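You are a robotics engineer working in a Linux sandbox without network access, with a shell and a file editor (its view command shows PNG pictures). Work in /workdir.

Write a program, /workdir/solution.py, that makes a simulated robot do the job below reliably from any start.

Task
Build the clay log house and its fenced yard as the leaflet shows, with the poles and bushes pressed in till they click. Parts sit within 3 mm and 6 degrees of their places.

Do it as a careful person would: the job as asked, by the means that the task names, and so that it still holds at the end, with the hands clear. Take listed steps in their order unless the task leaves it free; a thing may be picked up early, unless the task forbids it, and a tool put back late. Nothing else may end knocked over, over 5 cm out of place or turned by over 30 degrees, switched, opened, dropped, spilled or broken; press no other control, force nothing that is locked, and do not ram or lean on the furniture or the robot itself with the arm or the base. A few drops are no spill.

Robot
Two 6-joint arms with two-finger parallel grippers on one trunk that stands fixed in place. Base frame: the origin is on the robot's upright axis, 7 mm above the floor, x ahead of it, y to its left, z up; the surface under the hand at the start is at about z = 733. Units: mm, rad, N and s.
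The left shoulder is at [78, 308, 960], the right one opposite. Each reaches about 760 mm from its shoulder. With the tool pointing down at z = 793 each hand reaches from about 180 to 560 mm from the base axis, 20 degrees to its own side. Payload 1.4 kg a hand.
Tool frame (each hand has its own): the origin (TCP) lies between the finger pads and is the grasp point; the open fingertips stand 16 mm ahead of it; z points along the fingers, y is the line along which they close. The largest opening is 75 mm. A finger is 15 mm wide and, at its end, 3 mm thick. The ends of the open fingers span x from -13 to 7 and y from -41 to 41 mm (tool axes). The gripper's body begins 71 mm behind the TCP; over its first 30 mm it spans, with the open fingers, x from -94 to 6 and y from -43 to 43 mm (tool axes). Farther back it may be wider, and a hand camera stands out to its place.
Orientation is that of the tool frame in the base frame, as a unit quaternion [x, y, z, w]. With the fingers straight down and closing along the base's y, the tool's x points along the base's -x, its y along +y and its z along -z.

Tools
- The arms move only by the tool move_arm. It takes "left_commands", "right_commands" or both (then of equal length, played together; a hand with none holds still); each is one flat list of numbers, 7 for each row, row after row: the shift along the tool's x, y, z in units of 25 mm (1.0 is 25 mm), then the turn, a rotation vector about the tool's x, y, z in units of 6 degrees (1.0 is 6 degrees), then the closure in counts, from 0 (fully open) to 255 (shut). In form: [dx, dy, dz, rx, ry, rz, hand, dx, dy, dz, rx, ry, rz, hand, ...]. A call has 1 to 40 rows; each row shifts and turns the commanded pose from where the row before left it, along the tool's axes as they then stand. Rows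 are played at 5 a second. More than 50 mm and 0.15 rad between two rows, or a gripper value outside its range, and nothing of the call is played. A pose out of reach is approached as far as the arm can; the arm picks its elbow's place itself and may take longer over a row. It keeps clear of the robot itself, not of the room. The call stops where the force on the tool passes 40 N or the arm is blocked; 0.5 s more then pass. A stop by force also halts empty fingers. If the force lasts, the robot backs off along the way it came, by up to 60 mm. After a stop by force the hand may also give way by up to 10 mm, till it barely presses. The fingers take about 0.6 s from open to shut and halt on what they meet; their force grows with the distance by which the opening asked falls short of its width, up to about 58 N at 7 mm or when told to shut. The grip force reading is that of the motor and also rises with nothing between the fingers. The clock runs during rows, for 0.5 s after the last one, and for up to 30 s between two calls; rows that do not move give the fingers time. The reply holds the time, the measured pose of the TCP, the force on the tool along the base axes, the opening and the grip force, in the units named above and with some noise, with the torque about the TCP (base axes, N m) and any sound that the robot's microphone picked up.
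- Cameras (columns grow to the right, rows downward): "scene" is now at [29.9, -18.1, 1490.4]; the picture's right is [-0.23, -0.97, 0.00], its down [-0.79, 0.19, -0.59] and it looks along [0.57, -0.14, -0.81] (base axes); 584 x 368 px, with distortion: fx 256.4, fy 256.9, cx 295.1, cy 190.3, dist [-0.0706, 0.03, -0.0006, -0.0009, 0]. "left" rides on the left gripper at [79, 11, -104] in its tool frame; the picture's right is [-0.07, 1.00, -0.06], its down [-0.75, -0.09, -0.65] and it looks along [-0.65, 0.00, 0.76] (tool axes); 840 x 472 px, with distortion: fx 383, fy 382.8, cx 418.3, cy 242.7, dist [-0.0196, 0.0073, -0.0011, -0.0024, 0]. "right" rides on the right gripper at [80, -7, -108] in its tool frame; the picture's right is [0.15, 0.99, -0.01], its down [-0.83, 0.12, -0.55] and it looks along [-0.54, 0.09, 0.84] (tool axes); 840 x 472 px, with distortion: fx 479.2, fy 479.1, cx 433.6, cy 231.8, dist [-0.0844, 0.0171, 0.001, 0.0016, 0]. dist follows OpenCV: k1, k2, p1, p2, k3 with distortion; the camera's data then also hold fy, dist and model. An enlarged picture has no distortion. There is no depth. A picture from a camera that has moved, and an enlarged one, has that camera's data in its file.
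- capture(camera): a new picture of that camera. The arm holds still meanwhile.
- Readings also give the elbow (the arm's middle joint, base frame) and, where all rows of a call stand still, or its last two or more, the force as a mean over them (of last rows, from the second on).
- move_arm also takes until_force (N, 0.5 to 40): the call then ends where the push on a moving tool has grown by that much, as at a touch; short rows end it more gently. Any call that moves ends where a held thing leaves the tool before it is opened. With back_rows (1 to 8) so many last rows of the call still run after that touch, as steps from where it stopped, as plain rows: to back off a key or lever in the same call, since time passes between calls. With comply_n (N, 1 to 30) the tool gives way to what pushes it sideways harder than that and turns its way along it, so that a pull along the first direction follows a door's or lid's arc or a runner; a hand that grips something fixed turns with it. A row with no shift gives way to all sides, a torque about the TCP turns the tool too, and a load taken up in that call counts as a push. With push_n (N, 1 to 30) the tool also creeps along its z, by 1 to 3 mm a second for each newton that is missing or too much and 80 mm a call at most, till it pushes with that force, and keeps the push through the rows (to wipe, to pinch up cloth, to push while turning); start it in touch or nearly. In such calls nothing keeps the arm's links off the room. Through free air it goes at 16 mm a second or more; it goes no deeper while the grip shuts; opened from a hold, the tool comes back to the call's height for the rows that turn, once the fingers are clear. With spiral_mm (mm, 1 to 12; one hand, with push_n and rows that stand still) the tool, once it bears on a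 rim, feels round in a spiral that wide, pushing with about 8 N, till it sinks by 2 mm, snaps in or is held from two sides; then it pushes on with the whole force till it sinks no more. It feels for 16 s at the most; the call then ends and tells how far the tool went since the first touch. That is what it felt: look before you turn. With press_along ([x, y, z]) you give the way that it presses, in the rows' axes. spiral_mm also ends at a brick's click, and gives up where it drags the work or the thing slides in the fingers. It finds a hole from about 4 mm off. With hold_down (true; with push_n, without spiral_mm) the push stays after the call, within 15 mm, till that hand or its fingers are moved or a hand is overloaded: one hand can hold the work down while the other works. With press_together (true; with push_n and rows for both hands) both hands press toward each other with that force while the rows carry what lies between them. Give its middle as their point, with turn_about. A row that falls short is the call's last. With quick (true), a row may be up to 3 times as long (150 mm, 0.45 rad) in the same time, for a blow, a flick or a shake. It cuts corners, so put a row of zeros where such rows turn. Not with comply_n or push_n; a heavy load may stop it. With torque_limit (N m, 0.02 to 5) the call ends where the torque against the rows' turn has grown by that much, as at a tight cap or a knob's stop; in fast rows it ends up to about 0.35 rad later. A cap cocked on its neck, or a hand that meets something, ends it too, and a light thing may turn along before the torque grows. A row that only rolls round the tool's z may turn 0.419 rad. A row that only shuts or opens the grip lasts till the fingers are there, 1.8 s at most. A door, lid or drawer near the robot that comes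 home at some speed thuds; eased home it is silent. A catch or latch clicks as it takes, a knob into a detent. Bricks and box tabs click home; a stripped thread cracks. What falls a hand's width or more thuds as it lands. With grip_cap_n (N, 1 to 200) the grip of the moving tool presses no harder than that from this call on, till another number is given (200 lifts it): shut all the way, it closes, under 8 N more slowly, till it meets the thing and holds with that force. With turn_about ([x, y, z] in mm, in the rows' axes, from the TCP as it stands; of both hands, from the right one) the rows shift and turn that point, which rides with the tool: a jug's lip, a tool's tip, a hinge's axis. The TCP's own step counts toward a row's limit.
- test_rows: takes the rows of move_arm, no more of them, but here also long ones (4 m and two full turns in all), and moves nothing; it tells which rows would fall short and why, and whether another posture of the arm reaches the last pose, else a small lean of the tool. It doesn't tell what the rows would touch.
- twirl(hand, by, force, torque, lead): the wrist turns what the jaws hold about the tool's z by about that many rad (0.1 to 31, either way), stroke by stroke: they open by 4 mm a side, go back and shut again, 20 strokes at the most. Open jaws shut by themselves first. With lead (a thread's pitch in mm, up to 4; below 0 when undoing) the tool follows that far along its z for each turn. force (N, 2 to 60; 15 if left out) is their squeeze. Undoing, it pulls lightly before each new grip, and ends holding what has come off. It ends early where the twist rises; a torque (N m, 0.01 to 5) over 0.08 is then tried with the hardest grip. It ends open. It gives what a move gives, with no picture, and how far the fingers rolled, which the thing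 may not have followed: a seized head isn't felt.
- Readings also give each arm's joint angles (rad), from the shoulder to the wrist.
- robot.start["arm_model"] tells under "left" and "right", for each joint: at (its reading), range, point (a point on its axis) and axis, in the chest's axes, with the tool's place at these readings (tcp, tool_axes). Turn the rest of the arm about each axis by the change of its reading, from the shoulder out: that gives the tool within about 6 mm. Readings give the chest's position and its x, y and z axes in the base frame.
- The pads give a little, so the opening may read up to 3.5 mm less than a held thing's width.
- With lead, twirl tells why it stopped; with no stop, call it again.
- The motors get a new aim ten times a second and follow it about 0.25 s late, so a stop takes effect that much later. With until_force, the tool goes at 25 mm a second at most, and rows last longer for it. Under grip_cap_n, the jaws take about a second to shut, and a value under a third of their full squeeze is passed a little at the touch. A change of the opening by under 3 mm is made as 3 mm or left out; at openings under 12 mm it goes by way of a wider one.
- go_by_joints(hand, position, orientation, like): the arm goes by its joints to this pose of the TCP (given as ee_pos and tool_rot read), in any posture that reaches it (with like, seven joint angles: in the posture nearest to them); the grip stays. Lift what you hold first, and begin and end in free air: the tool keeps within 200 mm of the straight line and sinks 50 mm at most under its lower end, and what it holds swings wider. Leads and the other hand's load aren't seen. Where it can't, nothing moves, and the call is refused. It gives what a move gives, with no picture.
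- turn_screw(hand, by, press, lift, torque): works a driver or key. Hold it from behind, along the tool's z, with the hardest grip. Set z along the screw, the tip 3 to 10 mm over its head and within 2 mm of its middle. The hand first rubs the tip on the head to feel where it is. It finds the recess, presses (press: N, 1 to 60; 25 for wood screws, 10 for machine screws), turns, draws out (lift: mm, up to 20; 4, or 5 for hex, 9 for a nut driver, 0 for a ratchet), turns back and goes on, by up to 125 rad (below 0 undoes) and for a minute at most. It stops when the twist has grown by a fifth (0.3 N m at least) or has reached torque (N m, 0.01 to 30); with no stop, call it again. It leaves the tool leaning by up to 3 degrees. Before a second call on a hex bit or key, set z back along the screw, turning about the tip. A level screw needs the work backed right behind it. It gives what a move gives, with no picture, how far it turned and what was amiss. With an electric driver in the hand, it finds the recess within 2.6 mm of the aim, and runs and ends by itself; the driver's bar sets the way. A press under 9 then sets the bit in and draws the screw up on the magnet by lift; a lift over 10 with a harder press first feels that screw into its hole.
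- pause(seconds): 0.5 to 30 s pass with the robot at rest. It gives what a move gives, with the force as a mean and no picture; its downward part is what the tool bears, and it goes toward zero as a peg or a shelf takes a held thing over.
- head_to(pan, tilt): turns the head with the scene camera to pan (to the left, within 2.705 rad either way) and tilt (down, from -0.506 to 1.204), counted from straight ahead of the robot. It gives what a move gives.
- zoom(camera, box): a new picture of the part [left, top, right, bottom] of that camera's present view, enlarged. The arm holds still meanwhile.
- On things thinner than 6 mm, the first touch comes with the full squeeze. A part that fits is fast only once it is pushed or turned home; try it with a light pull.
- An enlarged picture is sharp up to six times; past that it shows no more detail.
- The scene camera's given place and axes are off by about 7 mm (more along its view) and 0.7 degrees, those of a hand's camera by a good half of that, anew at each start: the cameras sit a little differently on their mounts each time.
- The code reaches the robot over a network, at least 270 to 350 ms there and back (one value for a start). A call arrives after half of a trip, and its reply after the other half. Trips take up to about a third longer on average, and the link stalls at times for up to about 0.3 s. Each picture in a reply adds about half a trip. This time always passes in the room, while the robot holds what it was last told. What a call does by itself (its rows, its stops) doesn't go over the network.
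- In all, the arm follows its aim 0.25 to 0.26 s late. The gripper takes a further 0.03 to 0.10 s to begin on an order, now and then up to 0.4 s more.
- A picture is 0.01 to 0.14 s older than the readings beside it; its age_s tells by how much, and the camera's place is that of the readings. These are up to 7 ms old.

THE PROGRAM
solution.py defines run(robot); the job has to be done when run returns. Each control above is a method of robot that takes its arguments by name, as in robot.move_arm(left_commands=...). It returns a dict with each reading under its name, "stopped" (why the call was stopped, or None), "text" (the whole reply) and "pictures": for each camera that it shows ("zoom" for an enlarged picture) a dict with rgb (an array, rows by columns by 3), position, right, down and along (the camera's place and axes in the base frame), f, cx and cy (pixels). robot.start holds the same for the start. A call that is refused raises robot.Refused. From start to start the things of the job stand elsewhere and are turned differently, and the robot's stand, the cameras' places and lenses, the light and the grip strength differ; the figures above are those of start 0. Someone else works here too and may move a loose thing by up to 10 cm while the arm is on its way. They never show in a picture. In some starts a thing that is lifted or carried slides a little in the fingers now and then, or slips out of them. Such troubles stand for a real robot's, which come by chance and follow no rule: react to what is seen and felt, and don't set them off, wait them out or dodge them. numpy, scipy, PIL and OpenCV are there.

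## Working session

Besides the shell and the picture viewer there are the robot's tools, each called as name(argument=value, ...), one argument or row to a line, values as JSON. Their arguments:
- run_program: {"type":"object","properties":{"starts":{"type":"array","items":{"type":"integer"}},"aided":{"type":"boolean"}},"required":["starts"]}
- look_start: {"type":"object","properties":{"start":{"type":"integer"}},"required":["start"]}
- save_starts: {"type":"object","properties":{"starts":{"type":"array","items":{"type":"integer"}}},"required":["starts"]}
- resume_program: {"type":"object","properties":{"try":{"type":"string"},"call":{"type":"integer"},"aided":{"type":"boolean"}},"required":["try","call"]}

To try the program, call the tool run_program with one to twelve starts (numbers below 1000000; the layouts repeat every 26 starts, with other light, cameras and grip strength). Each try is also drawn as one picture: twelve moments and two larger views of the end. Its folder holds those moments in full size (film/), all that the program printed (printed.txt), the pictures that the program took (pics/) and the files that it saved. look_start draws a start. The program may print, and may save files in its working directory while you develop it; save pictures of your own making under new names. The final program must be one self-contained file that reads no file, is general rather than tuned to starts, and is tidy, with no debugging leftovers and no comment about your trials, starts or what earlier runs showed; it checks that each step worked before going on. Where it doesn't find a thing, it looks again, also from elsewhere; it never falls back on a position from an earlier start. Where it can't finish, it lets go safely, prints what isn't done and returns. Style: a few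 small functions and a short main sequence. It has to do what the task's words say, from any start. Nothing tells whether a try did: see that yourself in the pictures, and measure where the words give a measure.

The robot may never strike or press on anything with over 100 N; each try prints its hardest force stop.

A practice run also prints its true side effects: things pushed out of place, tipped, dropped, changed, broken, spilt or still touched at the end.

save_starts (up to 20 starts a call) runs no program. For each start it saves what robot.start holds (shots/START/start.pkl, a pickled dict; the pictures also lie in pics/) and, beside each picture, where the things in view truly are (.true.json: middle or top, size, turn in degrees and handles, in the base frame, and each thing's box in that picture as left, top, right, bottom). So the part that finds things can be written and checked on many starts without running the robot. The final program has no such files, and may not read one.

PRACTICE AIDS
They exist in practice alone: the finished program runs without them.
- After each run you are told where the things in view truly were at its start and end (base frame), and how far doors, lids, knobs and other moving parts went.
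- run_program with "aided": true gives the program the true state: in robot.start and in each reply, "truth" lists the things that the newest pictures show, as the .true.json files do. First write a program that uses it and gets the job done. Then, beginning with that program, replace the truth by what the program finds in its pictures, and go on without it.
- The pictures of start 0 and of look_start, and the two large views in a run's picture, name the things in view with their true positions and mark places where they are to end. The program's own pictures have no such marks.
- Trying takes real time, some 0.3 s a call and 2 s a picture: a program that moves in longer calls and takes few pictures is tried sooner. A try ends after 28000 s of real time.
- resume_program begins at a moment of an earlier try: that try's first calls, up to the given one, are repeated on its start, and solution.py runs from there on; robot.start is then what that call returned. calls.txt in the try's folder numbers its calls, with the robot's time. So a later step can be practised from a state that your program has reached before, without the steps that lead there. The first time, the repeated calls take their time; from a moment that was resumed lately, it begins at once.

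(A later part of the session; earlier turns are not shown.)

run_program(
  starts=[48,49,50,133,134,141,46,47,51,149,139,130],
)

```text
start 48: the program ran to its end; ended at 1655 s after 1152 calls; force stops 0; side effects: none; picture: runs/057_start48/film.png
truly, at the start (base frame, mm): log house lawn middle [479.0, -147.0, 783.0], turned -103.0 degrees; lower side wall middle [441.0, 223.0, 767.0], turned 74.0 degrees; lower side wall middle [403.0, 92.0, 767.0], turned 74.0 degrees; doorway wall middle [692.0, 171.0, 762.0], turned -96.0 degrees; plain end wall middle [458.0, 76.0, 767.0], turned 74.0 degrees; window wall middle [553.0, 190.0, 763.0], turned 73.0 degrees; window wall middle [514.0, 60.0, 763.0], turned 74.0 degrees; log gable middle [608.0, 174.0, 781.0], turned 74.0 degrees; log gable middle [565.0, 28.0, 781.0], turned 74.0 degrees; plank door middle [389.0, -578.0, 766.0], turned 77.0 degrees; ridge beam middle [346.0, -534.0, 761.0], turned 74.0 degrees; roof half middle [488.0, -401.0, 787.0], turned 78.0 degrees; roof half middle [496.0, -551.0, 782.0], turned -5.0 degrees; long fence middle [442.0, -392.0, 770.0], turned 74.0 degrees; long fence middle [414.0, -493.0, 770.0], turned 74.0 degrees; short fence middle [395.0, -361.0, 770.0], turned 74.0 degrees
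truly, at the end (base frame, mm): log house lawn middle [351.0, -44.0, 783.0], turned -99.0 degrees; lower side wall middle [395.0, -9.0, 780.0], turned -9.0 degrees; lower side wall middle [381.0, -92.0, 780.0], turned 170.0 degrees; doorway wall middle [356.0, -46.0, 780.0], turned 81.0 degrees; plain end wall middle [421.0, -56.0, 780.0], turned -99.0 degrees; window wall middle [381.0, -92.0, 812.0], turned 171.0 degrees; log gable middle [421.0, -56.0, 830.0], turned -99.0 degrees; log gable middle [356.0, -46.0, 830.0], turned -99.0 degrees; plank door middle [356.0, -45.0, 771.0], turned -99.0 degrees; roof half middle [363.0, -47.0, 851.0], turned -99.0 degrees; roof half middle [412.0, -55.0, 851.0], turned 81.0 degrees; long fence middle [326.0, -123.0, 775.0], turned -9.0 degrees; long fence middle [353.0, 38.0, 775.0], turned -10.0 degrees; short fence middle [259.0, -72.0, 775.0], turned -100.0 degrees; short fence middle [273.0, 12.0, 775.0], turned 80.0 degrees; corner pole middle [447.0, 23.0, 789.0], turned -86.0 degrees
no bush is in sight; looking again
no bush can be brought to its place; looking again
no bush can be brought to its place; looking again
no bush can be brought to its place; looking again
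no bush can be brought to its place; looking again
no bush can be brought to its place; looking again
no bush can be brought to its place; looking again
the racks are not back in their places; looking again
real s 2823 cpu 389

start 49: the program ran to its end; ended at 1292 s after 844 calls; force stops 0; side effects: none; picture: runs/057_start49/film.png
truly, at the start (base frame, mm): log house lawn middle [531.0, -28.0, 770.0], turned -113.0 degrees; lower side wall middle [415.0, -238.0, 754.0], turned 71.0 degrees; lower side wall middle [524.0, -275.0, 754.0], turned 71.0 degrees; doorway wall middle [425.0, -385.0, 754.0], turned -109.0 degrees; plain end wall middle [470.0, -256.0, 754.0], turned -109.0 degrees; window wall middle [371.0, -366.0, 750.0], turned 71.0 degrees; window wall middle [680.0, 276.0, 745.0], turned -98.0 degrees; log gable middle [579.0, -294.0, 768.0], turned 71.0 degrees; log gable middle [535.0, -423.0, 768.0], turned -108.0 degrees; plank door middle [549.0, 175.0, 753.0], turned 90.0 degrees; ridge beam middle [309.0, -193.0, 736.0], turned 90.0 degrees; roof half middle [603.0, 358.0, 776.0], turned 80.0 degrees; roof half middle [616.0, 214.0, 776.0], turned 90.0 degrees; long fence middle [550.0, 368.0, 757.0], turned 90.0 degrees; long fence middle [550.0, 263.0, 757.0], turned 90.0 degrees; short fence middle [496.0, 385.0, 757.0], turned 90.0 degrees
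truly, at the end (base frame, mm): log house lawn middle [356.0, 25.0, 770.0], turned -111.0 degrees; lower side wall middle [406.0, 51.0, 767.0], turned -21.0 degrees; lower side wall middle [376.0, -28.0, 767.0], turned -21.0 degrees; doorway wall middle [360.0, 23.0, 767.0], turned 69.0 degrees; plain end wall middle [422.0, -1.0, 767.0], turned -110.0 degrees; window wall middle [407.0, 51.0, 799.0], turned -20.0 degrees; window wall middle [377.0, -28.0, 799.0], turned -21.0 degrees; log gable middle [423.0, 0.0, 817.0], turned 69.0 degrees; log gable middle [361.0, 23.0, 817.0], turned -111.0 degrees; plank door middle [360.0, 23.0, 758.0], turned 70.0 degrees; ridge beam middle [392.0, 11.0, 846.0], turned 160.0 degrees; roof half middle [368.0, 20.0, 838.0], turned -110.0 degrees; roof half middle [415.0, 3.0, 838.0], turned 70.0 degrees; long fence middle [316.0, -48.0, 762.0], turned -21.0 degrees; long fence middle [374.0, 105.0, 762.0], turned 159.0 degrees; short fence middle [290.0, 95.0, 762.0], turned -111.0 degrees
the lawn has moved; looking again
real s 2269 cpu 220

start 50: the program ran to its end; ended at 1246 s after 835 calls; force stops 0; side effects: none; picture: runs/057_start50/film.png
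truly, at the start (base frame, mm): log house lawn middle [462.0, 188.0, 773.0], turned -99.0 degrees; lower side wall middle [420.0, 588.0, 757.0], turned 90.0 degrees; lower side wall middle [305.0, 458.0, 757.0], turned 91.0 degrees; doorway wall middle [362.0, 588.0, 757.0], turned 90.0 degrees; plain end wall middle [363.0, 452.0, 757.0], turned 90.0 degrees; window wall middle [304.0, 587.0, 753.0], turned 90.0 degrees; window wall middle [434.0, 328.0, 748.0], turned 14.0 degrees; log gable middle [478.0, 588.0, 771.0], turned 90.0 degrees; log gable middle [479.0, 452.0, 771.0], turned 90.0 degrees; plank door middle [610.0, -212.0, 756.0], turned 106.0 degrees; ridge beam middle [358.0, -130.0, 739.0], turned 11.0 degrees; roof half middle [621.0, -18.0, 779.0], turned 98.0 degrees; roof half middle [669.0, -163.0, 779.0], turned 103.0 degrees; long fence middle [557.0, -26.0, 759.0], turned 106.0 degrees; long fence middle [586.0, -127.0, 759.0], turned 106.0 degrees; short fence middle [500.0, -25.0, 759.0], turned -74.0 degrees
truly, at the end (base frame, mm): log house lawn middle [327.0, 55.0, 773.0], turned -99.0 degrees; lower side wall middle [357.0, 8.0, 770.0], turned -9.0 degrees; lower side wall middle [370.0, 91.0, 770.0], turned -9.0 degrees; doorway wall middle [331.0, 54.0, 770.0], turned -99.0 degrees; plain end wall middle [397.0, 45.0, 770.0], turned -99.0 degrees; window wall middle [370.0, 91.0, 801.0], turned -9.0 degrees; log gable middle [398.0, 45.0, 820.0], turned -99.0 degrees; log gable middle [331.0, 54.0, 820.0], turned -98.0 degrees; plank door middle [334.0, 54.0, 761.0], turned -99.0 degrees; ridge beam middle [364.0, 49.0, 849.0], turned 172.0 degrees; roof half middle [390.0, 46.0, 840.0], turned 82.0 degrees; roof half middle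 [338.0, 53.0, 840.0], turned -98.0 degrees; long fence middle [327.0, 138.0, 764.0], turned -9.0 degrees; long fence middle [303.0, -25.0, 764.0], turned 171.0 degrees; short fence middle [248.0, 111.0, 764.0], turned -99.0 degrees; short fence middle [236.0, 25.0, 764.0], turned 81.0 degrees
the racks are not back in their places; looking again
real s 2272 cpu 180

start 133: the program ran to its end; ended at 1288 s after 891 calls; force stops 0; side effects: none; picture: runs/057_start133/film.png
truly, at the start (base frame, mm): log house lawn middle [538.0, 120.0, 779.0], turned -87.0 degrees; lower side wall middle [362.0, 433.0, 763.0], turned 119.0 degrees; lower side wall middle [463.0, 489.0, 763.0], turned 119.0 degrees; doorway wall middle [478.0, 342.0, 763.0], turned -61.0 degrees; plain end wall middle [412.0, 461.0, 763.0], turned -61.0 degrees; window wall middle [428.0, 314.0, 758.0], turned 119.0 degrees; window wall middle [529.0, 370.0, 758.0], turned 119.0 degrees; log gable middle [514.0, 518.0, 776.0], turned 119.0 degrees; log gable middle [574.0, 410.0, 776.0], turned -61.0 degrees; plank door middle [582.0, -269.0, 762.0], turned 88.0 degrees; ridge beam middle [519.0, -262.0, 758.0], turned -146.0 degrees; roof half middle [645.0, -107.0, 784.0], turned 96.0 degrees; roof half middle [687.0, -270.0, 778.0], turned 8.0 degrees; long fence middle [588.0, -77.0, 765.0], turned 88.0 degrees; long fence middle [585.0, -181.0, 765.0], turned 88.0 degrees; short fence middle [535.0, -58.0, 765.0], turned 88.0 degrees
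truly, at the end (base frame, mm): log house lawn middle [354.0, 42.0, 779.0], turned -88.0 degrees; lower side wall middle [393.0, 1.0, 776.0], turned -178.0 degrees; lower side wall middle [390.0, 85.0, 776.0], turned -179.0 degrees; doorway wall middle [358.0, 42.0, 776.0], turned -89.0 degrees; plain end wall middle [424.0, 44.0, 776.0], turned -89.0 degrees; window wall middle [393.0, 0.0, 807.0], turned -179.0 degrees; window wall middle [390.0, 85.0, 807.0], turned -179.0 degrees; log gable middle [359.0, 41.0, 825.0], turned 92.0 degrees; log gable middle [425.0, 43.0, 825.0], turned -89.0 degrees; plank door middle [359.0, 41.0, 767.0], turned -88.0 degrees; ridge beam middle [392.0, 42.0, 855.0], turned -178.0 degrees; roof half middle [417.0, 43.0, 846.0], turned 91.0 degrees; roof half middle [365.0, 41.0, 846.0], turned -88.0 degrees; long fence middle [344.0, -41.0, 770.0], turned 2.0 degrees; long fence middle [340.0, 123.0, 770.0], turned 2.0 degrees; short fence middle [269.0, -4.0, 770.0], turned 92.0 degrees
stopped in row 6 (right hand): the held thing left the tool; the commanded pose is now the measured one; looking again
the fingers miss the beam; looking again
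real s 2420 cpu 217

start 134: the program ran to its end; ended at 1512 s after 949 calls; force stops 0; side effects: none; picture: runs/057_start134/film.png
truly, at the start (base frame, mm): log house lawn middle [540.0, 164.0, 772.0], turned 174.0 degrees; lower side wall middle [624.0, -200.0, 756.0], turned -92.0 degrees; lower side wall middle [511.0, -61.0, 756.0], turned -92.0 degrees; doorway wall middle [377.0, 403.0, 751.0], turned 88.0 degrees; plain end wall middle [569.0, -62.0, 756.0], turned -92.0 degrees; window wall middle [508.0, -197.0, 752.0], turned -92.0 degrees; window wall middle [627.0, -64.0, 752.0], turned -92.0 degrees; log gable middle [450.0, -195.0, 770.0], turned -92.0 degrees; log gable middle [453.0, -59.0, 770.0], turned -92.0 degrees; plank door middle [502.0, 554.0, 755.0], turned -95.0 degrees; ridge beam middle [297.0, -61.0, 738.0], turned -8.0 degrees; roof half middle [421.0, 384.0, 778.0], turned -97.0 degrees; roof half middle [433.0, 521.0, 778.0], turned -95.0 degrees; long fence middle [486.0, 362.0, 758.0], turned -95.0 degrees; long fence middle [495.0, 467.0, 758.0], turned -95.0 degrees; short fence middle [538.0, 341.0, 758.0], turned -95.0 degrees
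truly, at the end (base frame, mm): log house lawn middle [357.0, 115.0, 772.0], turned 179.0 degrees; lower side wall middle [398.0, 76.0, 769.0], turned -91.0 degrees; lower side wall middle [314.0, 77.0, 769.0], turned -91.0 degrees; doorway wall middle [356.0, 111.0, 769.0], turned -1.0 degrees; plain end wall middle [355.0, 44.0, 769.0], turned 179.0 degrees; window wall middle [398.0, 76.0, 800.0], turned -91.0 degrees; window wall middle [314.0, 78.0, 800.0], turned -91.0 degrees; log gable middle [356.0, 110.0, 819.0], turned 179.0 degrees; plank door middle [356.0, 111.0, 760.0], turned 179.0 degrees; ridge beam middle [356.0, 79.0, 848.0], turned -91.0 degrees; roof half middle [356.0, 51.0, 839.0], turned -1.0 degrees; roof half middle [356.0, 103.0, 839.0], turned 179.0 degrees; long fence middle [275.0, 128.0, 763.0], turned -91.0 degrees; long fence middle [439.0, 126.0, 763.0], turned 89.0 degrees; short fence middle [315.0, 202.0, 763.0], turned -1.0 degrees; short fence middle [401.0, 200.0, 763.0], turned 179.0 degrees
stopped in row 7 (left hand): the held thing left the tool; the commanded pose is now the measured one; looking again
real s 2595 cpu 271

start 141: the program ran to its end; ended at 1397 s after 937 calls; force stops 0; side effects: none; picture: runs/057_start141/film.png
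truly, at the start (base frame, mm): log house lawn middle [492.0, 231.0, 781.0], turned -66.0 degrees; lower side wall middle [276.0, 508.0, 765.0], turned 127.0 degrees; lower side wall middle [359.0, 400.0, 765.0], turned 127.0 degrees; doorway wall middle [322.0, 543.0, 765.0], turned 127.0 degrees; plain end wall middle [396.0, 446.0, 765.0], turned 127.0 degrees; window wall middle [368.0, 578.0, 761.0], turned 128.0 degrees; window wall middle [451.0, 470.0, 761.0], turned 127.0 degrees; log gable middle [414.0, 614.0, 779.0], turned 127.0 degrees; log gable middle [497.0, 506.0, 779.0], turned 127.0 degrees; plank door middle [559.0, -172.0, 764.0], turned 104.0 degrees; ridge beam middle [454.0, -135.0, 760.0], turned 117.0 degrees; roof half middle [580.0, 8.0, 787.0], turned 105.0 degrees; roof half middle [638.0, -134.0, 780.0], turned -137.0 degrees; long fence middle [511.0, 15.0, 768.0], turned 104.0 degrees; long fence middle [537.0, -87.0, 768.0], turned 104.0 degrees; short fence middle [455.0, 18.0, 768.0], turned 104.0 degrees
truly, at the end (base frame, mm): log house lawn middle [338.0, 100.0, 781.0], turned -78.0 degrees; lower side wall middle [384.0, 67.0, 778.0], turned -168.0 degrees; lower side wall middle [366.0, 149.0, 778.0], turned -168.0 degrees; doorway wall middle [343.0, 101.0, 778.0], turned 102.0 degrees; plain end wall middle [408.0, 115.0, 778.0], turned 102.0 degrees; window wall middle [367.0, 149.0, 810.0], turned -168.0 degrees; window wall middle [384.0, 67.0, 810.0], turned -168.0 degrees; log gable middle [409.0, 115.0, 828.0], turned 102.0 degrees; log gable middle [344.0, 101.0, 828.0], turned 102.0 degrees; plank door middle [343.0, 101.0, 769.0], turned -78.0 degrees; ridge beam middle [376.0, 108.0, 858.0], turned -168.0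 degrees; roof half middle [400.0, 113.0, 849.0], turned 102.0 degrees; roof half middle [350.0, 102.0, 849.0], turned -78.0 degrees; long fence middle [344.0, 17.0, 773.0], turned 12.0 degrees; long fence middle [310.0, 178.0, 773.0], turned 12.0 degrees; short fence middle [245.0, 124.0, 773.0], turned -78.0 degrees
real s 2540 cpu 198

start 46: the program ran to its end; ended at 1321 s after 863 calls; force stops 1, the hardest at 42 N; side effects: none; picture: runs/057_start46/film.png
truly, at the start (base frame, mm): log house lawn middle [474.0, 17.0, 769.0], turned -77.0 degrees; lower side wall middle [382.0, 419.0, 753.0], turned 86.0 degrees; lower side wall middle [374.0, 283.0, 753.0], turned 86.0 degrees; doorway wall middle [431.0, 280.0, 753.0], turned -94.0 degrees; plain end wall middle [440.0, 415.0, 753.0], turned -95.0 degrees; window wall middle [498.0, 412.0, 748.0], turned 86.0 degrees; window wall middle [489.0, 276.0, 748.0], turned 86.0 degrees; log gable middle [556.0, 408.0, 767.0], turned 86.0 degrees; log gable middle [547.0, 272.0, 767.0], turned 86.0 degrees; plank door middle [566.0, -351.0, 752.0], turned 108.0 degrees; ridge beam middle [492.0, -341.0, 748.0], turned -124.0 degrees; roof half middle [582.0, -163.0, 775.0], turned -74.0 degrees; roof half middle [620.0, -295.0, 775.0], turned 106.0 degrees; long fence middle [513.0, -166.0, 755.0], turned 106.0 degrees; long fence middle [542.0, -267.0, 755.0], turned 106.0 degrees; short fence middle [457.0, -164.0, 755.0], turned 105.0 degrees
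truly, at the end (base frame, mm): log house lawn middle [377.0, 1.0, 769.0], turned -72.0 degrees; lower side wall middle [400.0, 53.0, 766.0], turned 17.0 degrees; lower side wall middle [426.0, -27.0, 766.0], turned 18.0 degrees; doorway wall middle [382.0, 3.0, 766.0], turned -72.0 degrees; plain end wall middle [444.0, 23.0, 766.0], turned 108.0 degrees; window wall middle [426.0, -28.0, 797.0], turned 18.0 degrees; window wall middle [400.0, 53.0, 797.0], turned -162.0 degrees; log gable middle [444.0, 23.0, 815.0], turned -72.0 degrees; log gable middle [382.0, 2.0, 815.0], turned 108.0 degrees; plank door middle [381.0, 2.0, 757.0], turned -72.0 degrees; ridge beam middle [413.0, 13.0, 845.0], turned -162.0 degrees; roof half middle [390.0, 5.0, 836.0], turned -72.0 degrees; roof half middle [438.0, 20.0, 836.0], turned 108.0 degrees; long fence middle [341.0, 75.0, 760.0], turned 18.0 degrees; long fence middle [391.0, -81.0, 760.0], turned 18.0 degrees; short fence middle [309.0, -67.0, 760.0], turned 108.0 degrees
stopped in row 1 (right hand): the force on the tool passed its limit at 42 N (the readings are from after the stop); the commanded pose is now the measured one; looking again
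real s 2360 cpu 253

start 47: the program ran to its end; ended at 1728 s after 1038 calls; force stops 0; side effects: none; picture: runs/057_start47/film.png
truly, at the start (base frame, mm): log house lawn middle [558.0, 90.0, 771.0], turned -76.0 degrees; lower side wall middle [376.0, 464.0, 755.0], turned 104.0 degrees; lower side wall middle [409.0, 332.0, 755.0], turned 104.0 degrees; doorway wall middle [465.0, 346.0, 755.0], turned -76.0 degrees; plain end wall middle [432.0, 478.0, 755.0], turned -76.0 degrees; window wall middle [489.0, 492.0, 750.0], turned 104.0 degrees; window wall middle [521.0, 360.0, 750.0], turned 104.0 degrees; log gable middle [545.0, 506.0, 768.0], turned 104.0 degrees; log gable middle [578.0, 374.0, 768.0], turned 104.0 degrees; plank door middle [583.0, -306.0, 754.0], turned 108.0 degrees; ridge beam middle [410.0, -92.0, 747.0], turned 123.0 degrees; roof half middle [590.0, -117.0, 776.0], turned 106.0 degrees; roof half middle [676.0, -274.0, 769.0], turned 138.0 degrees; long fence middle [522.0, -123.0, 757.0], turned 108.0 degrees; long fence middle [555.0, -222.0, 757.0], turned 108.0 degrees; short fence middle [465.0, -124.0, 757.0], turned 108.0 degrees
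truly, at the end (base frame, mm): log house lawn middle [366.0, -4.0, 771.0], turned -72.0 degrees; lower side wall middle [415.0, -32.0, 767.0], turned 18.0 degrees; lower side wall middle [388.0, 48.0, 767.0], turned 18.0 degrees; doorway wall middle [371.0, -3.0, 768.0], turned -72.0 degrees; plain end wall middle [433.0, 18.0, 768.0], turned -71.0 degrees; window wall middle [388.0, 48.0, 799.0], turned 18.0 degrees; window wall middle [415.0, -33.0, 799.0], turned -162.0 degrees; log gable middle [433.0, 17.0, 817.0], turned -72.0 degrees; log gable middle [370.0, -4.0, 817.0], turned -72.0 degrees; plank door middle [370.0, -3.0, 759.0], turned -72.0 degrees; ridge beam middle [402.0, 7.0, 847.0], turned 18.0 degrees; roof half middle [377.0, -1.0, 838.0], turned -72.0 degrees; roof half middle [739.0, -274.0, 763.0], turned 148.0 degrees; long fence middle [380.0, -86.0, 762.0], turned -162.0 degrees; long fence middle [329.0, 70.0, 762.0], turned 18.0 degrees; short fence middle [298.0, -72.0, 762.0], turned -72.0 degrees
the lawn has moved; looking again
the fingers miss the roof half; looking again
no roof half can be brought to its place; looking again
no roof half can be brought to its place; looking again
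no roof half can be brought to its place; looking again
no roof half can be brought to its place; looking again
no roof half can be brought to its place; looking again
no roof half can be brought to its place; looking again
no roof half can be brought to its place; looking again
Not built: roof half
real s 3125 cpu 596

start 51: the program ran to its end; ended at 1519 s after 1017 calls; force stops 0; side effects: none; picture: runs/057_start51/film.png
truly, at the start (base frame, mm): log house lawn middle [480.0, 43.0, 774.0], turned -1.0 degrees; lower side wall middle [436.0, 389.0, 758.0], turned 102.0 degrees; lower side wall middle [462.0, 255.0, 758.0], turned 101.0 degrees; doorway wall middle [519.0, 266.0, 758.0], turned -79.0 degrees; plain end wall middle [493.0, 400.0, 758.0], turned -79.0 degrees; window wall middle [550.0, 411.0, 754.0], turned 101.0 degrees; window wall middle [576.0, 277.0, 754.0], turned 101.0 degrees; log gable middle [607.0, 422.0, 772.0], turned 101.0 degrees; log gable middle [633.0, 288.0, 772.0], turned 101.0 degrees; plank door middle [518.0, -368.0, 757.0], turned 86.0 degrees; ridge beam middle [258.0, -267.0, 740.0], turned 124.0 degrees; roof half middle [587.0, -212.0, 780.0], turned 78.0 degrees; roof half middle [605.0, -373.0, 773.0], turned -175.0 degrees; long fence middle [532.0, -176.0, 761.0], turned 86.0 degrees; long fence middle [524.0, -281.0, 761.0], turned 86.0 degrees; short fence middle [480.0, -155.0, 761.0], turned 86.0 degrees
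truly, at the end (base frame, mm): log house lawn middle [374.0, 59.0, 774.0], turned -7.0 degrees; lower side wall middle [420.0, 92.0, 771.0], turned 83.0 degrees; lower side wall middle [336.0, 102.0, 771.0], turned 83.0 degrees; doorway wall middle [374.0, 64.0, 771.0], turned -7.0 degrees; plain end wall middle [382.0, 130.0, 771.0], turned -7.0 degrees; window wall middle [421.0, 92.0, 803.0], turned 83.0 degrees; window wall middle [337.0, 102.0, 803.0], turned 83.0 degrees; log gable middle [375.0, 64.0, 821.0], turned 173.0 degrees; log gable middle [382.0, 130.0, 821.0], turned -7.0 degrees; ridge beam middle [378.0, 96.0, 850.0], turned -97.0 degrees; roof half middle [375.0, 71.0, 842.0], turned -7.0 degrees; roof half middle [381.0, 122.0, 842.0], turned 173.0 degrees; long fence middle [454.0, 37.0, 766.0], turned 83.0 degrees; long fence middle [291.0, 57.0, 766.0], turned -97.0 degrees; short fence middle [406.0, -31.0, 766.0], turned -7.0 degrees; short fence middle [320.0, -21.0, 766.0], turned -7.0 degrees
the beam is not where it was; looking again
the beam is not where it was; looking again
real s 2710 cpu 255

start 149: the program ran to its end; ended at 1333 s after 861 calls; force stops 0; side effects: none; picture: runs/057_start149/film.png
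truly, at the start (base frame, mm): log house lawn middle [507.0, 17.0, 770.0], turned -81.0 degrees; lower side wall middle [351.0, 406.0, 754.0], turned 103.0 degrees; lower side wall middle [464.0, 433.0, 754.0], turned 103.0 degrees; doorway wall middle [439.0, 287.0, 754.0], turned 103.0 degrees; plain end wall middle [407.0, 419.0, 754.0], turned 103.0 degrees; window wall middle [382.0, 274.0, 749.0], turned 103.0 degrees; window wall middle [495.0, 300.0, 749.0], turned 103.0 degrees; log gable middle [520.0, 446.0, 768.0], turned 103.0 degrees; log gable middle [551.0, 314.0, 768.0], turned 103.0 degrees; plank door middle [631.0, -345.0, 753.0], turned 100.0 degrees; ridge beam middle [472.0, -336.0, 736.0], turned 103.0 degrees; roof half middle [658.0, -153.0, 776.0], turned 95.0 degrees; roof half middle [688.0, -305.0, 776.0], turned 88.0 degrees; long fence middle [598.0, -155.0, 756.0], turned 100.0 degrees; long fence middle [616.0, -258.0, 756.0], turned 100.0 degrees; short fence middle [542.0, -147.0, 756.0], turned 100.0 degrees
truly, at the end (base frame, mm): log house lawn middle [352.0, -11.0, 770.0], turned -79.0 degrees; lower side wall middle [397.0, -45.0, 767.0], turned 11.0 degrees; lower side wall middle [381.0, 38.0, 767.0], turned 11.0 degrees; doorway wall middle [357.0, -10.0, 767.0], turned 101.0 degrees; plain end wall middle [422.0, 3.0, 767.0], turned 102.0 degrees; window wall middle [398.0, -46.0, 798.0], turned -169.0 degrees; window wall middle [381.0, 38.0, 798.0], turned -169.0 degrees; log gable middle [357.0, -11.0, 816.0], turned 101.0 degrees; log gable middle [422.0, 2.0, 816.0], turned 101.0 degrees; plank door middle [357.0, -11.0, 758.0], turned -78.0 degrees; ridge beam middle [390.0, -4.0, 846.0], turned 11.0 degrees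; roof half middle [413.0, 0.0, 837.0], turned 101.0 degrees; roof half middle [364.0, -10.0, 837.0], turned -79.0 degrees; long fence middle [357.0, -94.0, 761.0], turned -168.0 degrees; long fence middle [325.0, 67.0, 761.0], turned 11.0 degrees; short fence middle [276.0, -71.0, 761.0], turned -78.0 degrees
real s 2418 cpu 178

start 139: the program ran to its end; ended at 1246 s after 846 calls; force stops 0; side effects: none; picture: runs/057_start139/film.png
truly, at the start (base frame, mm): log house lawn middle [496.0, -29.0, 784.0], turned -110.0 degrees; lower side wall middle [516.0, 382.0, 768.0], turned 72.0 degrees; lower side wall middle [551.0, 116.0, 763.0], turned -27.0 degrees; doorway wall middle [567.0, 351.0, 768.0], turned -107.0 degrees; plain end wall middle [530.0, 235.0, 768.0], turned 72.0 degrees; window wall middle [626.0, 347.0, 764.0], turned 72.0 degrees; window wall middle [585.0, 217.0, 764.0], turned 72.0 degrees; log gable middle [682.0, 329.0, 782.0], turned 72.0 degrees; log gable middle [640.0, 199.0, 782.0], turned 72.0 degrees; plank door middle [401.0, -400.0, 767.0], turned 65.0 degrees; ridge beam middle [215.0, -134.0, 750.0], turned 124.0 degrees; roof half middle [536.0, -259.0, 790.0], turned 81.0 degrees; roof half middle [466.0, -387.0, 790.0], turned 63.0 degrees; long fence middle [481.0, -224.0, 771.0], turned 65.0 degrees; long fence middle [438.0, -320.0, 771.0], turned 65.0 degrees; short fence middle [439.0, -187.0, 771.0], turned 65.0 degrees
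truly, at the end (base frame, mm): log house lawn middle [351.0, -13.0, 784.0], turned -107.0 degrees; lower side wall middle [375.0, -65.0, 781.0], turned -17.0 degrees; lower side wall middle [400.0, 16.0, 781.0], turned -17.0 degrees; doorway wall middle [356.0, -15.0, 781.0], turned 72.0 degrees; plain end wall middle [419.0, -34.0, 781.0], turned 72.0 degrees; window wall middle [401.0, 15.0, 813.0], turned -18.0 degrees; window wall middle [374.0, -65.0, 813.0], turned -18.0 degrees; log gable middle [419.0, -35.0, 831.0], turned -108.0 degrees; log gable middle [356.0, -16.0, 831.0], turned -108.0 degrees; plank door middle [356.0, -15.0, 772.0], turned -107.0 degrees; ridge beam middle [386.0, -25.0, 861.0], turned -17.0 degrees; roof half middle [412.0, -33.0, 852.0], turned 73.0 degrees; roof half middle [363.0, -18.0, 852.0], turned -107.0 degrees; long fence middle [365.0, 68.0, 776.0], turned -17.0 degrees; long fence middle [316.0, -88.0, 776.0], turned -17.0 degrees; short fence middle [257.0, -29.0, 776.0], turned 73.0 degrees
real s 2216 cpu 177

start 130: the program ran to its end; ended at 1528 s after 1050 calls; force stops 0; side effects: none; picture: runs/057_start130/film.png
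truly, at the start (base frame, mm): log house lawn middle [484.0, -78.0, 778.0], turned -102.0 degrees; lower side wall middle [561.0, -435.0, 762.0], turned -91.0 degrees; lower side wall middle [446.0, -298.0, 762.0], turned -91.0 degrees; doorway wall middle [464.0, 363.0, 757.0], turned 7.0 degrees; plain end wall middle [504.0, -299.0, 762.0], turned -91.0 degrees; window wall middle [445.0, -434.0, 757.0], turned -91.0 degrees; window wall middle [562.0, -299.0, 757.0], turned -91.0 degrees; log gable middle [387.0, -433.0, 776.0], turned -89.0 degrees; log gable middle [388.0, -297.0, 776.0], turned 89.0 degrees; plank door middle [520.0, 302.0, 761.0], turned -93.0 degrees; roof half middle [451.0, 119.0, 784.0], turned -102.0 degrees; roof half middle [468.0, 266.0, 784.0], turned -97.0 degrees; long fence middle [511.0, 109.0, 764.0], turned -93.0 degrees; long fence middle [516.0, 214.0, 764.0], turned -93.0 degrees; short fence middle [565.0, 89.0, 764.0], turned -93.0 degrees; short fence middle [568.0, 166.0, 764.0], turned -93.0 degrees
truly, at the end (base frame, mm): log house lawn middle [362.0, 16.0, 778.0], turned -108.0 degrees; lower side wall middle [385.0, -36.0, 775.0], turned -18.0 degrees; lower side wall middle [411.0, 44.0, 775.0], turned -18.0 degrees; doorway wall middle [366.0, 14.0, 775.0], turned -108.0 degrees; window wall middle [385.0, -36.0, 806.0], turned -18.0 degrees; window wall middle [411.0, 44.0, 806.0], turned 162.0 degrees; log gable middle [367.0, 15.0, 824.0], turned 71.0 degrees; plank door middle [367.0, 15.0, 766.0], turned 72.0 degrees; ridge beam middle [398.0, 4.0, 854.0], turned 161.0 degrees; roof half middle [374.0, 12.0, 845.0], turned -109.0 degrees; roof half middle [421.0, -4.0, 845.0], turned 71.0 degrees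; long fence middle [325.0, -58.0, 769.0], turned -18.0 degrees; long fence middle [377.0, 98.0, 769.0], turned 162.0 degrees; short fence middle [268.0, 2.0, 769.0], turned -108.0 degrees; short fence middle [294.0, 84.0, 769.0], turned -108.0 degrees; corner pole middle [417.0, -88.0, 783.0], turned -64.0 degrees
the beam has not stayed in its place; looking again
the beam has not stayed in its place; looking again
stopped (left hand): the held thing left the tool; the commanded pose is now the measured one; looking again
the racks are not back in their places; looking again
real s 2811 cpu 311
```

```bash
cd /workdir && ls && wc -l src/*.py && ls runs | tail -15
```

```text
dev
mk.sh
pics
runs
shots
solution.py
src
start0
tools
v
    85 src/a_geometry.py
   181 src/b_parts.py
   250 src/c_views.py
   162 src/d_outlines.py
   285 src/e_arm.py
   305 src/f_survey.py
   417 src/g_plans.py
   333 src/h_hands.py
   143 src/i_fitting.py
   193 src/j_boards.py
   202 src/k_main.py
  2556 total
054_start22
055_start22
056_start22
057_start130
057_start133
057_start134
057_start139
057_start141
057_start149
057_start46
057_start47
057_start48
057_start49
057_start50
057_start51
```

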